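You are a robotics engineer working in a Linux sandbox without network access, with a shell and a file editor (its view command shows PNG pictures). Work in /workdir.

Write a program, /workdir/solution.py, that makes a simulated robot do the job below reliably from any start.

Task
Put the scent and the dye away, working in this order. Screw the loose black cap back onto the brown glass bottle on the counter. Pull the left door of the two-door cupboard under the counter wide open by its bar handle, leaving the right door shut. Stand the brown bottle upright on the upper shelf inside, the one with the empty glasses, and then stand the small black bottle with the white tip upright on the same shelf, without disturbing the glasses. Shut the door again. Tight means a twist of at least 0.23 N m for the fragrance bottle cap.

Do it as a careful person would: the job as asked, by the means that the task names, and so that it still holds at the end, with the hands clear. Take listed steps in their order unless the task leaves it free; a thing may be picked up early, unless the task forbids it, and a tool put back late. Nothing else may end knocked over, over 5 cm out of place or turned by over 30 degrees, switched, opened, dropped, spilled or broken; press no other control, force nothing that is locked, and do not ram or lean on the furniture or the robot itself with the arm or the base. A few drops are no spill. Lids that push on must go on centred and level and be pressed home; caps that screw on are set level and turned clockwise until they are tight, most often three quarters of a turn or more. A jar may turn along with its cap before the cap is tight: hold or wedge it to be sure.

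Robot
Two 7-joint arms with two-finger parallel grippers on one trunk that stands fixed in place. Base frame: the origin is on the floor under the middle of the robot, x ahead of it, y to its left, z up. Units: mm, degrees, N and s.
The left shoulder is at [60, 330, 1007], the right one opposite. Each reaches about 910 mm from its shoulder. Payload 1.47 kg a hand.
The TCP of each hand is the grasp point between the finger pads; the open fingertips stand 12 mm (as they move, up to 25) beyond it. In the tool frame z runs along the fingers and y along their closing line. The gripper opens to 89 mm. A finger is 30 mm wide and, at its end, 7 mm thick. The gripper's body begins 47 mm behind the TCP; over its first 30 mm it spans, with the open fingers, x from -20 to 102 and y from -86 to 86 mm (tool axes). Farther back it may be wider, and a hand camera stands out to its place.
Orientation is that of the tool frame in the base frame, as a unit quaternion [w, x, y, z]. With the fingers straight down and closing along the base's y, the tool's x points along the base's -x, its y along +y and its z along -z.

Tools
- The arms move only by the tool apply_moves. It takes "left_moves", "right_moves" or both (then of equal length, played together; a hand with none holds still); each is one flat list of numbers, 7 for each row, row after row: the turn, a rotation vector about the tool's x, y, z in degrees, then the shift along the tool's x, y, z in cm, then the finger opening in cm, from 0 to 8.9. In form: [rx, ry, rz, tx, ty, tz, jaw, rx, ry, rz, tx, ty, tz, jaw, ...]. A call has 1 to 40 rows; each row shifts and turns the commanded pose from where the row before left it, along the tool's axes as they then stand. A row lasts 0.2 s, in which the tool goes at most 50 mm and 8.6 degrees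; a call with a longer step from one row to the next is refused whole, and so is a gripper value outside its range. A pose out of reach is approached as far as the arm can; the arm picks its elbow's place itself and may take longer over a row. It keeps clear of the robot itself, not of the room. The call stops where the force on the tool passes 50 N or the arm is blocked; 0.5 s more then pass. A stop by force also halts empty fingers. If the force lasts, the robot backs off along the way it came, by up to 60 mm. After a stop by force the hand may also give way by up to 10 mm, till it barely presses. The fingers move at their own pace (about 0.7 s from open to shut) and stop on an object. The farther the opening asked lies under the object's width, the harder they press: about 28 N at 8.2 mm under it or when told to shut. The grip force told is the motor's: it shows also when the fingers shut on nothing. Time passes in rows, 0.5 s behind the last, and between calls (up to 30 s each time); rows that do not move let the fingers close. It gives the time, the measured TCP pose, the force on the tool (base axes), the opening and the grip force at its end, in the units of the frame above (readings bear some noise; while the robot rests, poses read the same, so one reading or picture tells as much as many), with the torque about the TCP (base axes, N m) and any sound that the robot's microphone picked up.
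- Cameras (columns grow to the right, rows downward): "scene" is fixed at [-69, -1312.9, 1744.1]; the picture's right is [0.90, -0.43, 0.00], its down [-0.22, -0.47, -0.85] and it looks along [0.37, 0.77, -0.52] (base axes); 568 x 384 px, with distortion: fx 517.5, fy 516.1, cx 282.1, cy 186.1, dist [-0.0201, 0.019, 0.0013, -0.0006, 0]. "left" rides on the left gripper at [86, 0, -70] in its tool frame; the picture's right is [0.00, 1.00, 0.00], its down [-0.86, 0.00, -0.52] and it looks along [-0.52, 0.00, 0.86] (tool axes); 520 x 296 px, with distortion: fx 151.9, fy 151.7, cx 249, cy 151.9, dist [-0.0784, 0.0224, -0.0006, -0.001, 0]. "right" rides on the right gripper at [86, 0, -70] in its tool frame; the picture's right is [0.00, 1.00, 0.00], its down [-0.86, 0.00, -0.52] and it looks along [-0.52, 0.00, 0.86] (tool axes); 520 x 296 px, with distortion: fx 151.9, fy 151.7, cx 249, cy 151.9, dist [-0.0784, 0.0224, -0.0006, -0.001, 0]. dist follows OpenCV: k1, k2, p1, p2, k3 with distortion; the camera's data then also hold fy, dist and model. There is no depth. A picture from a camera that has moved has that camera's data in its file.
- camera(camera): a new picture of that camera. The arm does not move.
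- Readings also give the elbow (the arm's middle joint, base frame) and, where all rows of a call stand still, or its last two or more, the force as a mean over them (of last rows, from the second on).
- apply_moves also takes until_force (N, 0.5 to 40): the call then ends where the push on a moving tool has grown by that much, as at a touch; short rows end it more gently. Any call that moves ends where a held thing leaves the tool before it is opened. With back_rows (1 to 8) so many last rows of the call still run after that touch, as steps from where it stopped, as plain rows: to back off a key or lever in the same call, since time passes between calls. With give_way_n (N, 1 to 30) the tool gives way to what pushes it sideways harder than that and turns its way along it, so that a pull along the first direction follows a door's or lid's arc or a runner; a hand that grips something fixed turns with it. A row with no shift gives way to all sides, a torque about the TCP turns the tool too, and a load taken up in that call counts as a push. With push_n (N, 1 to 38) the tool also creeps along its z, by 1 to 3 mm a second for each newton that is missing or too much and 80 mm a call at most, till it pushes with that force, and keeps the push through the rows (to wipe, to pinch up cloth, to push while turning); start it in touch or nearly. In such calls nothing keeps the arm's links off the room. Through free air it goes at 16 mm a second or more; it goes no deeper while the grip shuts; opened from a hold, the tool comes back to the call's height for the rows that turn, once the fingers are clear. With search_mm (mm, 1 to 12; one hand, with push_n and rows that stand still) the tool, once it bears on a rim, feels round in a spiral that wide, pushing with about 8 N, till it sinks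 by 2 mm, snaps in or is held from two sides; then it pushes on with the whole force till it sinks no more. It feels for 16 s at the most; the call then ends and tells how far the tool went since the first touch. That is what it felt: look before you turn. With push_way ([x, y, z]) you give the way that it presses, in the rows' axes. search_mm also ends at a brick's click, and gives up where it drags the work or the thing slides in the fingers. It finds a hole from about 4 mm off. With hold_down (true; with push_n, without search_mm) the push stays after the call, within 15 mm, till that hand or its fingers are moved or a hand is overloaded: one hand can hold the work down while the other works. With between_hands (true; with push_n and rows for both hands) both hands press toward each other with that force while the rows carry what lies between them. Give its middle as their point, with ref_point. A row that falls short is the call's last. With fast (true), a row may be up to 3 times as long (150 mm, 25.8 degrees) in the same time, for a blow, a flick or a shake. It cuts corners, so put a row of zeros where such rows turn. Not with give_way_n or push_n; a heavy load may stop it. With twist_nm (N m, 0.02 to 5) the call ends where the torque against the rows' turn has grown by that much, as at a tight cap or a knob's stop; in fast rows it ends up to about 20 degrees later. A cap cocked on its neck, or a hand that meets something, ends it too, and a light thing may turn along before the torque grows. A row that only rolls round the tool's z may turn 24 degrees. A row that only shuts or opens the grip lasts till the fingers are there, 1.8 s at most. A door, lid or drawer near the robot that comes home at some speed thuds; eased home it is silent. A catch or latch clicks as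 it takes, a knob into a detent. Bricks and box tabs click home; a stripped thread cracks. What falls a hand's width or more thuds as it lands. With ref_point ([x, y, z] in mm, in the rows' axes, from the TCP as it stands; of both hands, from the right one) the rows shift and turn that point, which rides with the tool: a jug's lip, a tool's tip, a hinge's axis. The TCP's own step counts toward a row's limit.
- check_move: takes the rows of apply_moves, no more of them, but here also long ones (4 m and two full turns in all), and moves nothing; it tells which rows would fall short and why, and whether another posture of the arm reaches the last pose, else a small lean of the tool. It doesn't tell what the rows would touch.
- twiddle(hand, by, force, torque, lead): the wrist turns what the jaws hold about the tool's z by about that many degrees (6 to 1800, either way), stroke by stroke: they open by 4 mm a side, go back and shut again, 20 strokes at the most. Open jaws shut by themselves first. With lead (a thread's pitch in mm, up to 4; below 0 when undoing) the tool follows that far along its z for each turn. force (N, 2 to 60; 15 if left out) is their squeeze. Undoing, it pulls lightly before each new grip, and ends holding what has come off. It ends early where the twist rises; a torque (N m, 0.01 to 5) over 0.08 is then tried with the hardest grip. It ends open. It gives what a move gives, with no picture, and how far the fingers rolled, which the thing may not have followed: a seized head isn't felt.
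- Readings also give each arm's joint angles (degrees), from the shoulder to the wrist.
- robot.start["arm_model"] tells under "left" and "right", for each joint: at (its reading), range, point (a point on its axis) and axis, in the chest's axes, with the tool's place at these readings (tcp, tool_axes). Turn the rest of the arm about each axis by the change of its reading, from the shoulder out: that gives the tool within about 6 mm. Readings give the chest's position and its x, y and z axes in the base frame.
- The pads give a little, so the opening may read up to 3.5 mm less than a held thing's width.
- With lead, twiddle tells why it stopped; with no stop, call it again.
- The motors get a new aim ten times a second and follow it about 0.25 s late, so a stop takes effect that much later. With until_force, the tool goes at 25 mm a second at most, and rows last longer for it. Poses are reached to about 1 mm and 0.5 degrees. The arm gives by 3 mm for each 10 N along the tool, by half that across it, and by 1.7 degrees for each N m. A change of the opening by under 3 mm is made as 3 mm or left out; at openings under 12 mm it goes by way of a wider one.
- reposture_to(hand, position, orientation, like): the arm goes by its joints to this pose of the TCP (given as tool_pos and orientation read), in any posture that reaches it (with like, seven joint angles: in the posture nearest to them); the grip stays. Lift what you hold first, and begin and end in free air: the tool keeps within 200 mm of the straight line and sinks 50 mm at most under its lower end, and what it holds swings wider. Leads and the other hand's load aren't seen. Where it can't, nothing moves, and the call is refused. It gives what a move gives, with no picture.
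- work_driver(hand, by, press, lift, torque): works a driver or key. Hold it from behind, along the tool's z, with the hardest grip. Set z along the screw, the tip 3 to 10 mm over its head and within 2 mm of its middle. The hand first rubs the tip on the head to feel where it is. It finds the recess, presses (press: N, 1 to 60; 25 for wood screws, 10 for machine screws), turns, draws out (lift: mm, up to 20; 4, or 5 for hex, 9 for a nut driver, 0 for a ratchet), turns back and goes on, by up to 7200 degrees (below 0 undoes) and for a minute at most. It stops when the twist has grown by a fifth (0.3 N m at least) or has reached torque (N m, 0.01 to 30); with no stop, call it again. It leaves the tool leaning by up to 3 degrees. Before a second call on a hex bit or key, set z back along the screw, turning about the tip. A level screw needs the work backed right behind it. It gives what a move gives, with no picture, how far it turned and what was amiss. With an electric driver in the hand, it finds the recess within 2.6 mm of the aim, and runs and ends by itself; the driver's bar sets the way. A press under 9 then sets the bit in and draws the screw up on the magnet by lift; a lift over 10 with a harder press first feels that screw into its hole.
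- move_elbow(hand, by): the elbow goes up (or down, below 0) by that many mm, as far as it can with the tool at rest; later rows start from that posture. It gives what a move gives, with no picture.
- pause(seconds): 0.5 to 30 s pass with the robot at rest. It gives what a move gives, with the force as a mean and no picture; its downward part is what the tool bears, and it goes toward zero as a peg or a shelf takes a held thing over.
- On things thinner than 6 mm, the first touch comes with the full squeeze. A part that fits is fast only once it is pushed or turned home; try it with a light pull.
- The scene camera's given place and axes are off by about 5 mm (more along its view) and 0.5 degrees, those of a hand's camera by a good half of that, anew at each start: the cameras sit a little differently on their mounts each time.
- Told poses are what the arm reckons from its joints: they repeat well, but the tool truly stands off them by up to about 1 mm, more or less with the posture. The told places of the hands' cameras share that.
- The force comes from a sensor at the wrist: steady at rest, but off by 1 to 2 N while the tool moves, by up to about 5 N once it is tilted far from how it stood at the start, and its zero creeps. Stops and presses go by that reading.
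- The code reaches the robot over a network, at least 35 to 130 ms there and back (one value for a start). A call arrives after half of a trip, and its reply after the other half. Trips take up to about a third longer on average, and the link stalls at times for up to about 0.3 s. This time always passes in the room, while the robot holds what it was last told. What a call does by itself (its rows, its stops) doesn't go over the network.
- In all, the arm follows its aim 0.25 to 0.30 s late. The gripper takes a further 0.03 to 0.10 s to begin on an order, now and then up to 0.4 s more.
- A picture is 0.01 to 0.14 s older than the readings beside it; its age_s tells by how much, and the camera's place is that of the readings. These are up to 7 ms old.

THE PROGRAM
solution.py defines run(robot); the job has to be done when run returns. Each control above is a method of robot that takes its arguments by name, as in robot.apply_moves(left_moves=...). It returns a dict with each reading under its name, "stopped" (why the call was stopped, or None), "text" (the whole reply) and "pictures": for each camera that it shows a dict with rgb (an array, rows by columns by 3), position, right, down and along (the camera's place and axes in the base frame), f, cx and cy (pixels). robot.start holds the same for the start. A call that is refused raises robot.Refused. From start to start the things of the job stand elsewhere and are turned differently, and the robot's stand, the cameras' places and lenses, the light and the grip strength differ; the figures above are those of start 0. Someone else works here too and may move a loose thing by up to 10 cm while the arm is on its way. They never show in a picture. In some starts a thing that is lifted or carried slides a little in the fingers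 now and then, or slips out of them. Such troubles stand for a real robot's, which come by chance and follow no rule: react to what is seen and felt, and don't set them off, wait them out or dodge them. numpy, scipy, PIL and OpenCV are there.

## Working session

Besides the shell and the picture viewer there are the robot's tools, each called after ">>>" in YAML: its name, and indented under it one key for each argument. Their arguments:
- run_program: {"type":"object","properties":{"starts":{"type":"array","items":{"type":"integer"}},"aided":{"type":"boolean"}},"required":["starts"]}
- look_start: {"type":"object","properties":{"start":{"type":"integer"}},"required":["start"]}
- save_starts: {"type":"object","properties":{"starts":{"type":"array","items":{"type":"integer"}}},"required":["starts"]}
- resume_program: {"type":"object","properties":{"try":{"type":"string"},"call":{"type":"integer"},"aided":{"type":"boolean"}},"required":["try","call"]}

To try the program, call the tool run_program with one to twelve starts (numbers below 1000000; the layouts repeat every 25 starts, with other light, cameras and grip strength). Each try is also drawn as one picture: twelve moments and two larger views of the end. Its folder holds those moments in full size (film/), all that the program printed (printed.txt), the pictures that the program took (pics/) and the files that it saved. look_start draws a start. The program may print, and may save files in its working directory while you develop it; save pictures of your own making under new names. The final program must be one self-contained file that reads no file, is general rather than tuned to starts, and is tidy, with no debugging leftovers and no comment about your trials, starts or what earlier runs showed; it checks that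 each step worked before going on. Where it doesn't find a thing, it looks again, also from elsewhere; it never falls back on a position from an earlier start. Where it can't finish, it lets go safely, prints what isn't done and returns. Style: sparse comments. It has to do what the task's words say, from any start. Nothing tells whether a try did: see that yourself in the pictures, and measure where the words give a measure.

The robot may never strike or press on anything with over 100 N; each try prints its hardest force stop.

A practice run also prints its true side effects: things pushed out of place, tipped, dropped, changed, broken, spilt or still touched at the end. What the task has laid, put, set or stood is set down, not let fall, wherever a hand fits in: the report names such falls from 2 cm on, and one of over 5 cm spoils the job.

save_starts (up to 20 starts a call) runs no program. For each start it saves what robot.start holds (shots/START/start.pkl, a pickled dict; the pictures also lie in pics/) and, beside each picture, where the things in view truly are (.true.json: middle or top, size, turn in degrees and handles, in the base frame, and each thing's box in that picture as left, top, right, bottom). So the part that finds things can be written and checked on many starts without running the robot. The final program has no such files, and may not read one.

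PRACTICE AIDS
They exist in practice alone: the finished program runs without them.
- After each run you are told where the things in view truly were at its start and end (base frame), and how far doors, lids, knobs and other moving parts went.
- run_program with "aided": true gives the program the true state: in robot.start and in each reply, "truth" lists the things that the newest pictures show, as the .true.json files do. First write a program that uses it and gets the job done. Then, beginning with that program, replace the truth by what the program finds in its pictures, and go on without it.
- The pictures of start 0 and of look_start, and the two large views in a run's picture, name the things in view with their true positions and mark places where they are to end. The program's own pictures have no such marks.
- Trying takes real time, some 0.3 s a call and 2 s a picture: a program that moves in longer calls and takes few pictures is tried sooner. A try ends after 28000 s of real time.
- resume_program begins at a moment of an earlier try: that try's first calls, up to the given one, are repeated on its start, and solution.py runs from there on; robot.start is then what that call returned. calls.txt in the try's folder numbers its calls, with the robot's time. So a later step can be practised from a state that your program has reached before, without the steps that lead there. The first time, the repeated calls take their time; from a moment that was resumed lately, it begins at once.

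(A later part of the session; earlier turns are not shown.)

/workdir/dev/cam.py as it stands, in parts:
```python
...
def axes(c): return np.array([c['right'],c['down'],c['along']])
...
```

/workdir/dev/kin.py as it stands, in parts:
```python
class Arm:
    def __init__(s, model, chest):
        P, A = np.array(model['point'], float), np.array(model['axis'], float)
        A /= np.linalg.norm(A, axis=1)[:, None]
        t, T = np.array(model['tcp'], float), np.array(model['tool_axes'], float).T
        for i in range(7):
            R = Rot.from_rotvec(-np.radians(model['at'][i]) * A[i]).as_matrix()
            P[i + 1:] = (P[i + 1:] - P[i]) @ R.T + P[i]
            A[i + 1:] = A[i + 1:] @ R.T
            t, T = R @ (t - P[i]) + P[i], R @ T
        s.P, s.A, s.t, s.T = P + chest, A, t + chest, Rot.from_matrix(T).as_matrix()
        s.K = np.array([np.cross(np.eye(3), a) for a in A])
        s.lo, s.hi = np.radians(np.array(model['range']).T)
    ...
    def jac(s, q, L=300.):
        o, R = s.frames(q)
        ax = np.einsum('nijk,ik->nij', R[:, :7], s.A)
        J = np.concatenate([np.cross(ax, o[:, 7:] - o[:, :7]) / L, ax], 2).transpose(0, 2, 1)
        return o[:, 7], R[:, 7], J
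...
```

View /workdir/dev/a.png

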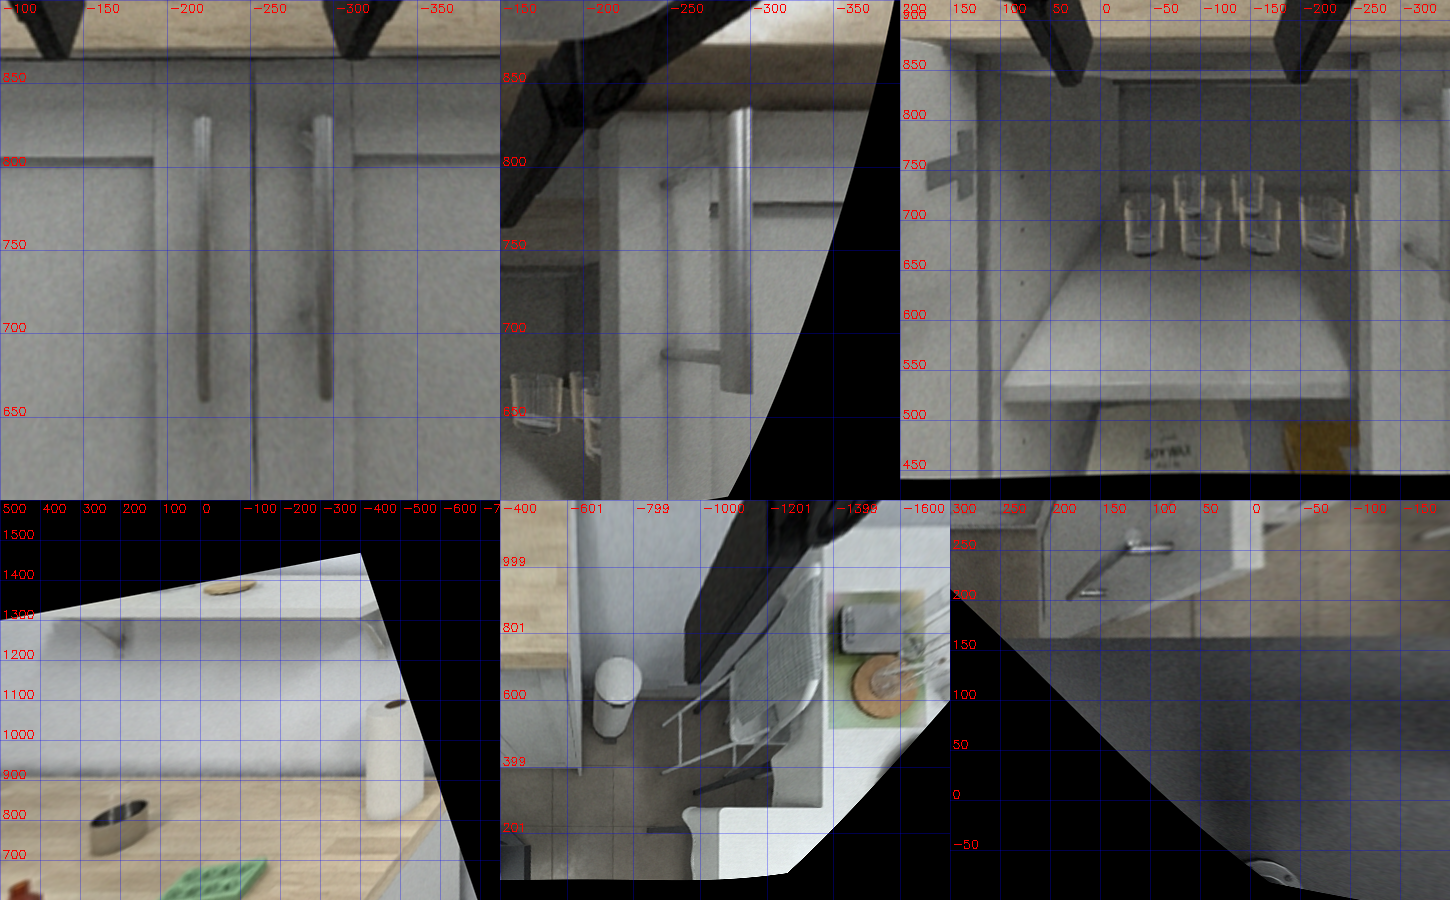

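```bash
mkdir -p /workdir/dev/src; cd /workdir; cat > dev/src/a_model.py <<'E'
"""Cap the scent bottle, open the cupboard, shelve scent and dye, shut the door (mm, degrees, N)."""
import cv2
import numpy as np
from scipy import ndimage, optimize
from scipy.sparse.csgraph import dijkstra
from scipy.spatial.transform import Rotation

HANDS = ('left', 'right')
UP = np.array([0., 0., 1.])

# Furniture measures. Cupboard frame: origin under the left door's hinge, u inward, v to the left.
TOP, SHELF, DECK = 910., 520., 740.
TOP_U, TOP_V = (-43., 590.), (-785., 515.)
DOOR_WIDTH, DOOR_THICK = 385., 19.
BAR_U, BAR_V, RIGHT_BAR_V, BAR_Z = -38., -349., -422., (660., 832.)
DECK_X, DECK_Y = (-130., 161.), (-455., 455.)

# Radius and height of the things, and the balls (height, radius) that stand for them when held.
SIZE = {'bottle': (23.5, 104.), 'dye': (14., 95.), 'cap': (14., 18.)}
BALLS = {'bottle': [(28, 25), (55, 25), (88, 17)], 'dye': [(18, 15), (40, 15), (62, 15), (84, 12)], 'cap': [(12, 9)]}

# Arm hull as capsules: link, both ends from the shoulder with all joints at zero, radius.
HULL = [(0, (0, 0, -240), (0, 0, 0), 52), (0, (0, 50, 0), (0, 50, 0), 52),
        (1, (0, 80, 0), (0, 80, 125), 50), (1, (0, 40, 125), (0, 0, 125), 52), (1, (0, 0, 165), (0, 0, 200), 50),
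        (2, (25, 20, 245), (52, 28, 293), 50), (2, (52, -15, 293), (52, -15, 293), 48),
        (3, (52, -62, 293), (-25, -60, 395), 46), (3, (-25, 0, 380), (-25, 0, 480), 47),
        (4, (-25, 0, 520), (-25, -55, 600), 42), (4, (-25, -52, 635), (-25, -52, 635), 41),
        (5, (-25, 0, 635), (-25, 32, 635), 42), (5, (-63, 22, 637), (-101, 0, 635), 44),
        (5, (-101, 0, 668), (-101, 0, 700), 42), (6, (-101, 0, 735), (-101, 0, 735), 44)]
PALM = [(0, y, -118, 37) for y in (-20, 20)] + [(0, y, -88, 32) for y in (-24, 0, 24)] + \
       [(x, y, -59, 13) for x in (-10, 10) for y in (-36, -12, 12, 36)] + \
       [(-42, y, z, 16) for y in (-8, 8) for z in (-113, -90)] + [(92, 0, -78, 19), (68, 0, -98, 10), (50, 0, -111, 10)]
ARM_MARGIN, PALM_MARGIN = 10., 3.


class Trouble(Exception):
    """A step did not work out."""


def rot_z(angle):
    a = np.radians(np.asarray(angle, float))
    c, s, o = np.cos(a), np.sin(a), np.zeros_like(a)
    return np.stack([c, -s, o, s, c, o, o, o, o + 1], -1).reshape(a.shape + (3, 3))


def aim(yaw, pitch, roll=0.):
    """Tool axes pointing along yaw, pitch below level; the camera is on top at roll 0."""
    c, s = np.cos(np.radians(pitch)), np.sin(np.radians(pitch))
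    return rot_z(yaw) @ np.array([[s, 0, c], [0, -1, 0], [c, 0, -s]]) @ rot_z(roll)


def bearing(v):
    return np.degrees(np.arctan2(v[1], v[0]))


def turn_between(R0, R1):
    """Rotation vectors (base axes, radians) that take R0 to R1."""
    E = R1 @ np.swapaxes(R0, -1, -2)
    v = np.stack([E[..., 2, 1] - E[..., 1, 2], E[..., 0, 2] - E[..., 2, 0], E[..., 1, 0] - E[..., 0, 1]], -1) / 2
    s = np.linalg.norm(v, axis=-1, keepdims=True)
    return v * np.arctan2(s, (np.trace(E, axis1=-2, axis2=-1)[..., None] - 1) / 2) / np.maximum(s, 1e-12)


def between(a, b, n):
    """n poses from just after pose a up to pose b."""
    w = Rotation.from_matrix(b[1] @ a[1].T).as_rotvec()
    return [(a[0] + (b[0] - a[0]) * f, Rotation.from_rotvec(w * f).as_matrix() @ a[1]) for f in np.arange(1, n + 1) / n]


def spaced(poses, step, turn):
    """The poses after the first, filled in so that no step is longer than given."""
    out = []
    for a, b in zip(poses, poses[1:]):
        angle = np.degrees(Rotation.from_matrix(b[1] @ a[1].T).magnitude())
        out += between(a, b, int(max(np.linalg.norm(b[0] - a[0]) / step, angle / turn)) + 1)
    return out


def tip_reach(jaw):
    """How far the fingertips stand beyond the TCP."""
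    return np.sqrt(55. ** 2 - ((jaw - 18) / 2) ** 2) - 30


def finger_balls(jaw):
    tip, half = tip_reach(jaw), jaw / 2
    side = [(x, half + dy, tip - dz, 7) for x in (-8, 8) for dy, dz in ((3, 7), (4, 19), (6, 31))]
    side += [(0, half + 13, tip - 46, 13), (0, half + 28, tip - 62, 13), (0, half / 2 + 36, -74, 12)]
    return np.array(side + [(x, -y, z, r) for x, y, z, r in side])


def block(centre, yaw, half, z, radius=0., handle=False):
    """An upright box with rounded sides. The fingers may touch a handle."""
    return centre[0], centre[1], np.cos(np.radians(yaw)), np.sin(np.radians(yaw)), *half, *z, radius, handle


def post(foot, radius, height):
    return block(foot, 0, (0, 0), (foot[2], foot[2] + height), radius)


def distance_to(X, blocks):
    x, y, z = np.ascontiguousarray(np.moveaxis(X, -1, 0), np.float32)
    best = np.full(x.shape, 1e8, np.float32)
    for cx, cy, c, s, hx, hy, z0, z1, radius, _ in np.array(blocks, np.float32):
        dx, dy = x - cx, y - cy
        a, b = np.maximum(np.abs(dx * c + dy * s) - hx, 0), np.maximum(np.abs(dy * c - dx * s) - hy, 0)
        flat = np.maximum(np.sqrt(a * a + b * b) - radius, 0)
        best = np.minimum(best, flat ** 2 + np.maximum(np.maximum(z0 - z, z - z1), 0) ** 2)
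    return np.sqrt(best)


class Cupboard:
    """The counter with its cupboard, placed by the left door's hinge and its inward direction."""

    def __init__(self, x, y, yaw):
        self.hinge, self.yaw = np.array([x, y, 0.]), yaw

    def at(self, u, v, z, door=0.):
        return self.hinge + np.stack(np.broadcast_arrays(u, v, z), -1) @ rot_z(self.yaw - door).T

    def local(self, p):
        return (p - self.hinge) @ rot_z(self.yaw)

    def box(self, u, v, z, door=0., handle=False):
        return block(self.at(np.mean(u), np.mean(v), 0, door), self.yaw - door,
                     (np.ptp(u) / 2, np.ptp(v) / 2), z, 0., handle)

    def blocks(self, door):
        bar = (BAR_U - 6, 0)
        return [self.box(TOP_U, TOP_V, (868, TOP)),
                self.box((DOOR_THICK, 590), (-20, 515), (0, 870)), self.box((-44, 20), (50, 515), (0, 830)),
                self.box((0, 590), (-785, -DOOR_WIDTH), (0, 870)),
                self.box(bar, (RIGHT_BAR_V - 6, RIGHT_BAR_V + 6), BAR_Z),
                self.box((30, 590), (-400, 0), (0, SHELF)), self.box((20, 590), (-400, 0), (848, 870)),
                self.box((215, 590), (-400, 0), (SHELF, SHELF + 100)),
                self.box((590, 900), (-2000, 900), (0, 2500)), self.box((-2000, 900), (515, 900), (0, 2500)),
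                self.box((330, 590), TOP_V, (1230, 1650)), self.box((-2000, 900), (-2000, -1100), (0, 1050)),
                self.box((0, DOOR_THICK), (-DOOR_WIDTH, 0), (150, 868), door),
                self.box(bar, (BAR_V - 6, BAR_V + 6), BAR_Z, door, handle=True),
                block((np.mean(DECK_X), 0), 0, (np.ptp(DECK_X) / 2, DECK_Y[1]), (680, DECK)),
                post((0, 0, 0), 110, 700), post((-100, 0, DECK), 45, 1000)]

    def widest(self, gap):
        """How far the door opens before it comes within gap of the robot's platform."""
        for door in np.arange(0, 90.1, .25):
            edge = self.at(np.array([0, DOOR_THICK, BAR_U - 6]), np.array([-DOOR_WIDTH, -DOOR_WIDTH, BAR_V]), 0, door)
            if ((edge[:, 0] < DECK_X[1] + gap) & (np.abs(edge[:, 1]) < DECK_Y[1] + gap)).any():
                break
        return door


class Arm:
    """Batch kinematics (joints in radians) and hull of one arm."""

    def __init__(self, model, chest):
        P, A = np.array(model['point'], float), np.array(model['axis'], float)
        A /= np.linalg.norm(A, axis=1)[:, None]
        tcp, T = np.array(model['tcp'], float), np.array(model['tool_axes'], float).T
        for i in range(7):
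            R = Rotation.from_rotvec(-np.radians(model['at'][i]) * A[i]).as_matrix()
            P[i + 1:], A[i + 1:] = (P[i + 1:] - P[i]) @ R.T + P[i], A[i + 1:] @ R.T
            tcp, T = R @ (tcp - P[i]) + P[i], R @ T
        self.points, self.axes = np.vstack([P, tcp]) + chest, A
        self.tool = Rotation.from_matrix(T).as_matrix()
        self.skew = np.array([np.cross(np.eye(3), a) for a in A])
        self.low, self.high = np.radians(np.array(model['range']).T)
        self.shoulder = self.points[0]
        self.hull = [[] for _ in range(7)]
        for link, a, b, r in HULL:
            for x in np.linspace(a, b, int(np.ceil(np.linalg.norm(np.subtract(a, b)) / r)) + 1):
                self.hull[link].append([*(x + self.shoulder - self.points[link]), r + ARM_MARGIN])

    def frames(self, q):
        q = np.atleast_2d(q)
        o, R = np.empty((len(q), 8, 3)), np.empty((len(q), 8, 3, 3))
        M, x = np.eye(3), self.shoulder
        for i, K in enumerate(self.skew):
            a = q[:, i, None, None]
            M = M @ (np.eye(3) + np.sin(a) * K + (1 - np.cos(a)) * (K @ K))
            o[:, i], R[:, i] = x, M
            x = x + M @ (self.points[i + 1] - self.points[i])
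        o[:, 7], R[:, 7] = x, M @ self.tool
        return o, R

    def poses(self, q):
        o, R = self.frames(q)
        return o[:, 7], R[:, 7]

    def jacobian(self, q):
        o, R = self.frames(q)
        w = np.einsum('nijk,ik->nij', R[:, :7], self.axes)
        return o[:, 7], R[:, 7], np.concatenate([np.cross(w, o[:, 7:] - o[:, :7]) / 300, w], 2)

    def solve(self, q, p, R, rounds, damping=1e-4):
        """Least joint motion to the poses, as the arm itself moves; gives joints and the miss in mm."""
        q = np.atleast_2d(q)
        for i in range(rounds + 1):
            x, M, J = self.jacobian(q)
            miss = np.concatenate([(p - x) / 300, turn_between(M, R)], 1)
            if i == rounds or np.abs(miss).max() < 2e-4:
                return q, np.linalg.norm(miss, axis=1) * 300
            d = (J @ np.linalg.solve(np.swapaxes(J, 1, 2) @ J + damping * np.eye(6), miss[..., None]))[..., 0]
            q = np.clip(q + d / np.maximum(1, np.abs(d).max(1, keepdims=True) / .6), self.low, self.high)

    def agility(self, q):
        J = self.jacobian(q)[2]
        return np.sqrt(np.abs(np.linalg.eigvalsh(np.swapaxes(J, 1, 2) @ J)[:, 0]))

    def slack(self, q):
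        return np.degrees(np.minimum(q - self.low, self.high - q).min(-1))


class Space:
    """One arm with its jaw opening and load among blocks and the other arm's balls."""

    def __init__(self, arm, jaw, blocks, other=None, load=None):
        self.arm, self.other, self.load = arm, other, load
        self.fixed, self.handles = [b for b in blocks if not b[-1]], [b for b in blocks if b[-1]]
        fingers = finger_balls(jaw)
        self.hand = np.vstack([np.array(PALM) + (0, 0, 0, PALM_MARGIN), fingers] + ([load.balls()] if load else []))
        self.parts = [np.array(h) for h in arm.hull] + [self.hand]
        self.link = np.concatenate([[i] * len(part) for i, part in enumerate(self.parts)])
        self.radius = np.concatenate([part[:, 3] for part in self.parts])
        self.first_palm = len(self.link) - len(self.hand)
        self.first_finger = self.first_palm + len(PALM)

    def centres(self, q):
        o, R = self.arm.frames(q)
        return np.concatenate([o[:, i, None] + part[:, :3] @ np.swapaxes(R[:, i], 1, 2)
                               for i, part in enumerate(self.parts)], 1)

    def balls(self, q):
        return np.c_[self.centres(q)[0], self.radius]

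    def outer_gaps(self, X, first):
        """Gaps of the balls from number first on, with centres X, to all that is not this arm."""
        d = distance_to(X, self.fixed)
        if self.handles:
            n = self.first_finger - first
            d[:, :n] = np.minimum(d[:, :n], distance_to(X[:, :n], self.handles))
        if self.other is not None:
            B = self.other.astype(np.float32)
            flat = X.reshape(-1, 3).astype(np.float32)
            near = ((flat > (B[:, :3] - B[:, 3:]).min(0) - 130) & (flat < (B[:, :3] + B[:, 3:]).max(0) + 130)).all(1)
            x = flat[near]
            square = (x * x).sum(1)[:, None] - 2 * x @ B[:, :3].T + (B[:, :3] ** 2).sum(1)
            apart = np.full(len(flat), 1e3, np.float32)
            apart[near] = (np.sqrt(np.abs(square)) - B[:, 3]).min(1)
            d = np.minimum(d, apart.reshape(d.shape))
        return d - self.radius[first:]

    def hand_gap(self, p, R):
        return self.outer_gaps(p[:, None] + self.hand[:, :3] @ np.swapaxes(R, 1, 2), self.first_palm).min(1)

    def gaps(self, q):
        """Smallest gap of links, palm and fingers with load, for each posture."""
        X = self.centres(q)
        first = np.argmax(self.link == 1)
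        d = self.outer_gaps(X[:, first:], first)
        out = np.minimum.reduceat(d, [0, self.first_palm - first, self.first_finger - first], 1)
        X = X.astype(np.float32)
        for link, below in ((4, 1), (5, 2), (6, 3), (7, 4)):
            a, b = self.link == link, self.link <= below
            A, B = X[:, a], X[:, b]
            square = (A * A).sum(2)[:, :, None] - 2 * A @ np.swapaxes(B, 1, 2) + (B * B).sum(2)[:, None]
            own = (np.sqrt(np.abs(square)) - self.radius[a, None] - self.radius[b]).min((1, 2))
            out[:, 0] = np.minimum(out[:, 0], own + ARM_MARGIN)
        return out


class Load:
    """A held thing: its foot and its up direction in the tool's axes."""

    def __init__(self, name, foot, up):
        self.name, self.foot, self.up = name, foot, up

    def balls(self):
        return np.array([[*(self.foot + self.up * z), r] for z, r in BALLS[self.name]])

    def lean(self, R):
        return np.degrees(np.arccos(np.clip((R @ self.up)[..., 2], -1, 1)))
E
cat > dev/src/b_plan.py <<'E'


RNG = np.random.default_rng(1)
SEED_RANGE = np.radians([[-110, -60, -110, 30, -170, -80, -160], [110, 90, 110, 160, 170, 140, 160]])
JOINT_WEIGHT = np.array([1.5, 1.5, 1.2, 1.2, .8, .8, .5])


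def hardship(arm, q, gaps):
    """Penalty terms per posture for nearness to things, to joint limits and to singularities."""
    return np.c_[np.exp(-gaps / (25, 15, 12)) * (1.5, 1, 1), np.exp(-arm.slack(q) / 12), 2 * np.exp(-arm.agility(q) / .05)]


def drive(spaces, P, R, q, which):
    """Take postures q along the tool paths P[which], R[which]; keep those that stay clear."""
    arm = spaces[0].arm
    Q, worst = np.zeros((len(q), 0, 7)), np.zeros((len(q), 5))
    for t, space in enumerate(spaces):
        last = q
        q, miss = arm.solve(q, P[which, t], R[which, t], 5)
        ok = (miss < 1) & (arm.slack(q) > 3) & (np.abs(q - last).max(1) < .7)
        q, Q, worst, which = q[ok], Q[ok], worst[ok], which[ok]
        if not len(q):
            break
        gaps = space.gaps(q)
        ok = gaps.min(1) > 0
        worst = np.maximum(worst, hardship(arm, q, gaps))
        Q = np.concatenate([Q, q[:, None]], 1)
        q, Q, worst, which = q[ok], Q[ok], worst[ok], which[ok]
        if not len(q):
            break
    return which, Q, worst.sum(1)


def options(spaces, paths, extra, near, tries=2400, keep=350):
    """Rank ways to run one of the tool paths (lists of poses, one space for each pose).

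    Gives (cost, path number, joints along it), cheapest first."""
    arm = spaces[0].arm
    P, R = np.array([[p for p, _ in path] for path in paths]), np.array([[r for _, r in path] for path in paths])
    alive = np.flatnonzero(np.linalg.norm(P - 247 * R[..., 2] - arm.shoulder, axis=2).max(1) < 725)
    for t, space in enumerate(spaces):
        if len(alive):
            alive = alive[space.hand_gap(P[alive, t], R[alive, t]) > 0]
    if not len(alive):
        return []
    which = np.resize(RNG.permutation(alive), min(tries, 60 * len(alive)))
    q = RNG.uniform(*SEED_RANGE, (len(which), 7))
    q[:min(len(alive), len(q) // 3)] = near
    q, miss = arm.solve(q, P[which, 0], R[which, 0], 18, 1e-3)
    ok = (miss < 3) & (arm.slack(q) > 3)
    q, which = q[ok], which[ok]
    if not len(q):
        return []
    extra = np.broadcast_to(extra, len(paths))

    def effort(joints):
        return .1 * np.linalg.norm((joints - near) * JOINT_WEIGHT, axis=-1)

    gaps = spaces[0].gaps(q)
    guess = hardship(arm, q, gaps).sum(1) + effort(q) + extra[which] + RNG.uniform(0, 1, len(q))
    order = [i for i in np.argsort(guess) if gaps[i].min() > 0]
    found = []
    for batch in range(0, len(order), keep):
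        part = order[batch:batch + keep]
        done, Q, cost = drive(spaces, P, R, q[part], which[part])
        found += [(c + effort(way[0]) + extra[i], i, way) for c, i, way in zip(cost, done, Q)]
        if len(found) > keep // 3:
            break
    return sorted(found, key=lambda f: f[0])


def line(q0, q1, step=.05):
    return np.linspace(q0, q1, int(np.linalg.norm((q1 - q0) * JOINT_WEIGHT) / step) + 2)


def route(space, q0, q1, lean=25.):
    """A clear joint path from q0 to q1 that keeps a load upright, or None (a lazy roadmap)."""
    arm, load = space.arm, space.load
    ends = np.array([q0, q1])
    end_gaps = space.gaps(ends)
    if load:
        lean = max(lean, load.lean(arm.poses(ends)[1]).max() + 3)

    def clear(q, wanted):
        away = np.linalg.norm((q[:, None] - ends) * JOINT_WEIGHT, axis=2)
        need = np.minimum(wanted, (np.minimum(end_gaps, wanted) - 2 + 45 * away[..., None]).min(1))
        ok = (space.gaps(q) > need).all(1) & (arm.slack(q) > min(2, arm.slack(ends).min() - .5))
        return ok & (load.lean(arm.poses(q)[1]) < lean) if load else ok

    if clear(line(q0, q1), 22).all():
        return line(q0, q1)
    for count, spread, wanted in ((300, .35, 22), (600, .6, 15), (1200, .9, 8)):
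        q = q0 + (q1 - q0) * RNG.uniform(-.1, 1.1, (count, 1))
        q = np.clip(q + RNG.normal(0, spread, q.shape) * RNG.uniform(.2, 1, (count, 1)), arm.low, arm.high)
        if load:
            p, R = arm.poses(q)
            up = R @ load.up
            axis = np.cross(up, UP)
            axis *= (np.radians(load.lean(R)) / np.maximum(np.linalg.norm(axis, axis=1), 1e-9))[:, None]
            q = arm.solve(q, p, Rotation.from_rotvec(axis).as_matrix() @ R, 8, 1e-2)[0]
        nodes = np.vstack([ends, q[clear(q, wanted) & (arm.agility(q) > .04)][:300]])
        cost = np.linalg.norm((nodes[:, None] - nodes) * JOINT_WEIGHT, axis=2) ** 1.25 + .15
        good = np.zeros(cost.shape, bool)
        for _ in range(250):
            total, before = dijkstra(cost, indices=0, return_predecessors=True)
            if total[1] > 1e5:
                break
            stops = [1]
            while stops[0]:
                stops.insert(0, before[stops[0]])
            for a, b in zip(stops, stops[1:]):
                if not good[a, b]:
                    good[a, b] = good[b, a] = clear(line(nodes[a], nodes[b]), wanted).all()
                    if not good[a, b]:
                        cost[a, b] = cost[b, a] = 1e6
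            if all(good[a, b] for a, b in zip(stops, stops[1:])):
                return np.vstack([q0] + [line(nodes[a], nodes[b])[1:] for a, b in zip(stops, stops[1:])])
    return None
E
cat > dev/off.py <<'E'
import pickle, json, time, sys, glob
for f in sorted(glob.glob('dev/src/[ab]_*.py')): exec(open(f).read())
np.set_printoptions(precision=1,suppress=True,linewidth=200)
def layout(s):
    d=pickle.load(open(f'shots/{s}/start.pkl','rb')); T={}
    for c in ['scene','right','left']:
        for t in json.load(open(f'shots/{s}/pics/000_{c}.true.json'))['things']: T.setdefault(t['name'],t)
    door=T['left wax counter cupboard door']; piv=np.array(door['pivot']); h=np.array(door['handles'][0])
    yaw=round((bearing(h-piv)-bearing([BAR_U,BAR_V])+180)%360-180)
    cup=Cupboard(piv[0],piv[1],yaw)
    th={'bottle':np.r_[T['lemon fragrance bottle']['centre'][:2],TOP],'dye':np.r_[T['dye bottle']['centre'][:2],TOP],'cap':cup.at(87,-399,TOP)}
    arms={h:Arm(d['arm_model'][h],np.array(d['chest position'])) for h in HANDS}
    return d,cup,th,arms
E
cat > dev/t.py <<'E'
exec(open('dev/off.py').read())
for s in range(25):
    d,cup,th,arms=layout(s)
    sp=Space(arms['right'],89,cup.blocks(0)); sl=Space(arms['left'],89,cup.blocks(0),sp.balls(np.radians(d['right_joint angles'])))
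    print(s,cup.hinge[:2],cup.yaw,cup.widest(3),cup.local(th['bottle'])[:2],cup.local(th['dye'])[:2],sp.gaps(np.radians(d['right_joint angles'])),sl.gaps(np.radians(d['left_joint angles'])))
q=RNG.uniform(*SEED_RANGE,(1000,7))
t=time.time(); g=sl.gaps(q); print(time.time()-t,len(sl.link),(g.min(1)>0).mean())
t=time.time(); arms['left'].solve(q,np.array([600,0,1000]),aim(0,30),18); print(time.time()-t)
t=time.time(); sl.gaps(q[:30]); print(time.time()-t)
E
python3 dev/t.py
```

```text
0 [573. 129.] 0 90.0 [ 169. -285.] [  32. -149.] [[ 67.2 331.  332. ]] [[ 78.3 332.6 305.5]]
1 [623. 179.] 0 90.0 [ 160. -256.] [  87. -116.] [[ 66.9 259.7 329.3]] [[ 77.6 332.3 343.8]]
2 [573. 229.] 0 90.0 [  -8. -180.] [ 144. -149.] [[ 67.2 332.  341.6]] [[ 77.1 260.2 124.9]]
3 [623. 279.] 0 90.0 [ 176. -404.] [ 135. -149.] [[ 67.  331.9 392.1]] [[ 78.4 331.8 367.9]]
4 [573. 229.] 0 90.0 [  48. -309.] [ 143. -149.] [[ 67.2 332.2 336.3]] [[ 78.3 332.  336.8]]
5 [455. 568.] 45 90.0 [ 230.5 -248.9] [ 210.7 -149.9] [[ 66.7 262.  359.3]] [[ 66.9 370.7 316.4]]
6 [623. 179.] 0 90.0 [  22. -419.] [  87. -342.] [[ 67.1 331.2 388. ]] [[ 78.1 332.3 307. ]]
7 [523. 179.] 0 69.0 [ 278. -125.] [ 87. -48.] [[ 67.1 333.  308.1]] [[ 78.4 331.6 361.5]]
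8 [623. 129.] 0 90.0 [212. -63.] [ 124. -149.] [[ 67.  331.9 351.9]] [[ 78.3 331.5 116.9]]
9 [573. 229.] 0 90.0 [ 149. -355.] [  38. -149.] [[ 76.4 393.2 351.9]] [[ 77.9 332.4 331.3]]
10 [523. 279.] 0 69.0 [ 345. -293.] [  87. -196.] [[ 67.3 332.1 302.3]] [[ 78.1 331.6 341.9]]
11 [573. 129.] 0 90.0 [ 218. -266.] [87. 37.] [[ 67.  260.6 331.4]] [[76.6 86.6 64.2]]
12 [623. 179.] 0 90.0 [  28. -521.] [  87. -211.] [[ 75.4 289.7 251. ]] [[ 78.2 332.5 306.8]]
13 [523. 179.] 0 69.0 [ 139. -220.] [ 156. -149.] [[ 67.1 331.5 297.3]] [[ 77.9 332.3 288.2]]
14 [623. 179.] 0 90.0 [286. -45.] [ 87. -49.] [[ 67.3 332.1 363.9]] [[ 78.7 330.9 395.4]]
15 [623. 179.] 0 90.0 [  53. -535.] [  87. -203.] [[ 75.3 307.2 265.5]] [[ 76.1 261.6 356.2]]
16 [623. 229.] 0 90.0 [ 258. -254.] [  56. -149.] [[ 67.1 331.7 386.8]] [[ 77.1 332.  401.3]]
17 [ 638. -384.] -45 90.0 [ 190.2 -430.6] [ 206.5 -149.9] [[ 66.5 330.7 366.5]] [[ 75.  261.2 119.7]]
18 [623. 229.] 0 90.0 [ 113. -335.] [ 136. -149.] [[ 67.2 331.  354.6]] [[ 76.8 261.  118.2]]
19 [673. 229.] 0 90.0 [  45. -468.] [  87. -190.] [[ 67.1 330.9 393.5]] [[ 77.8 332.7 395.2]]
20 [623. 179.] 0 90.0 [  23. -223.] [   0. -149.] [[ 67.3 332.1 353. ]] [[ 77.6 332.6 362.1]]
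21 [573. 329.] 0 90.0 [  74. -203.] [ 136. -149.] [[ 66.8 261.5 351.6]] [[ 76.4 260.3  89.2]]
22 [573. 129.] 0 90.0 [  83. -213.] [ -20. -149.] [[ 67.  331.9 349.4]] [[ 78.  332.4 301.4]]
23 [523. 279.] 0 69.0 [ 332. -348.] [  87. -193.] [[ 67.3 332.3 305.3]] [[ 78.3 332.  100.9]]
24 [623. 179.] 0 90.0 [  78. -262.] [  26. -149.] [[ 67.1 331.3 359.9]] [[ 78.4 332.9 349.1]]
0.15423583984375 77 0.512
0.12156128883361816
0.002901792526245117
```

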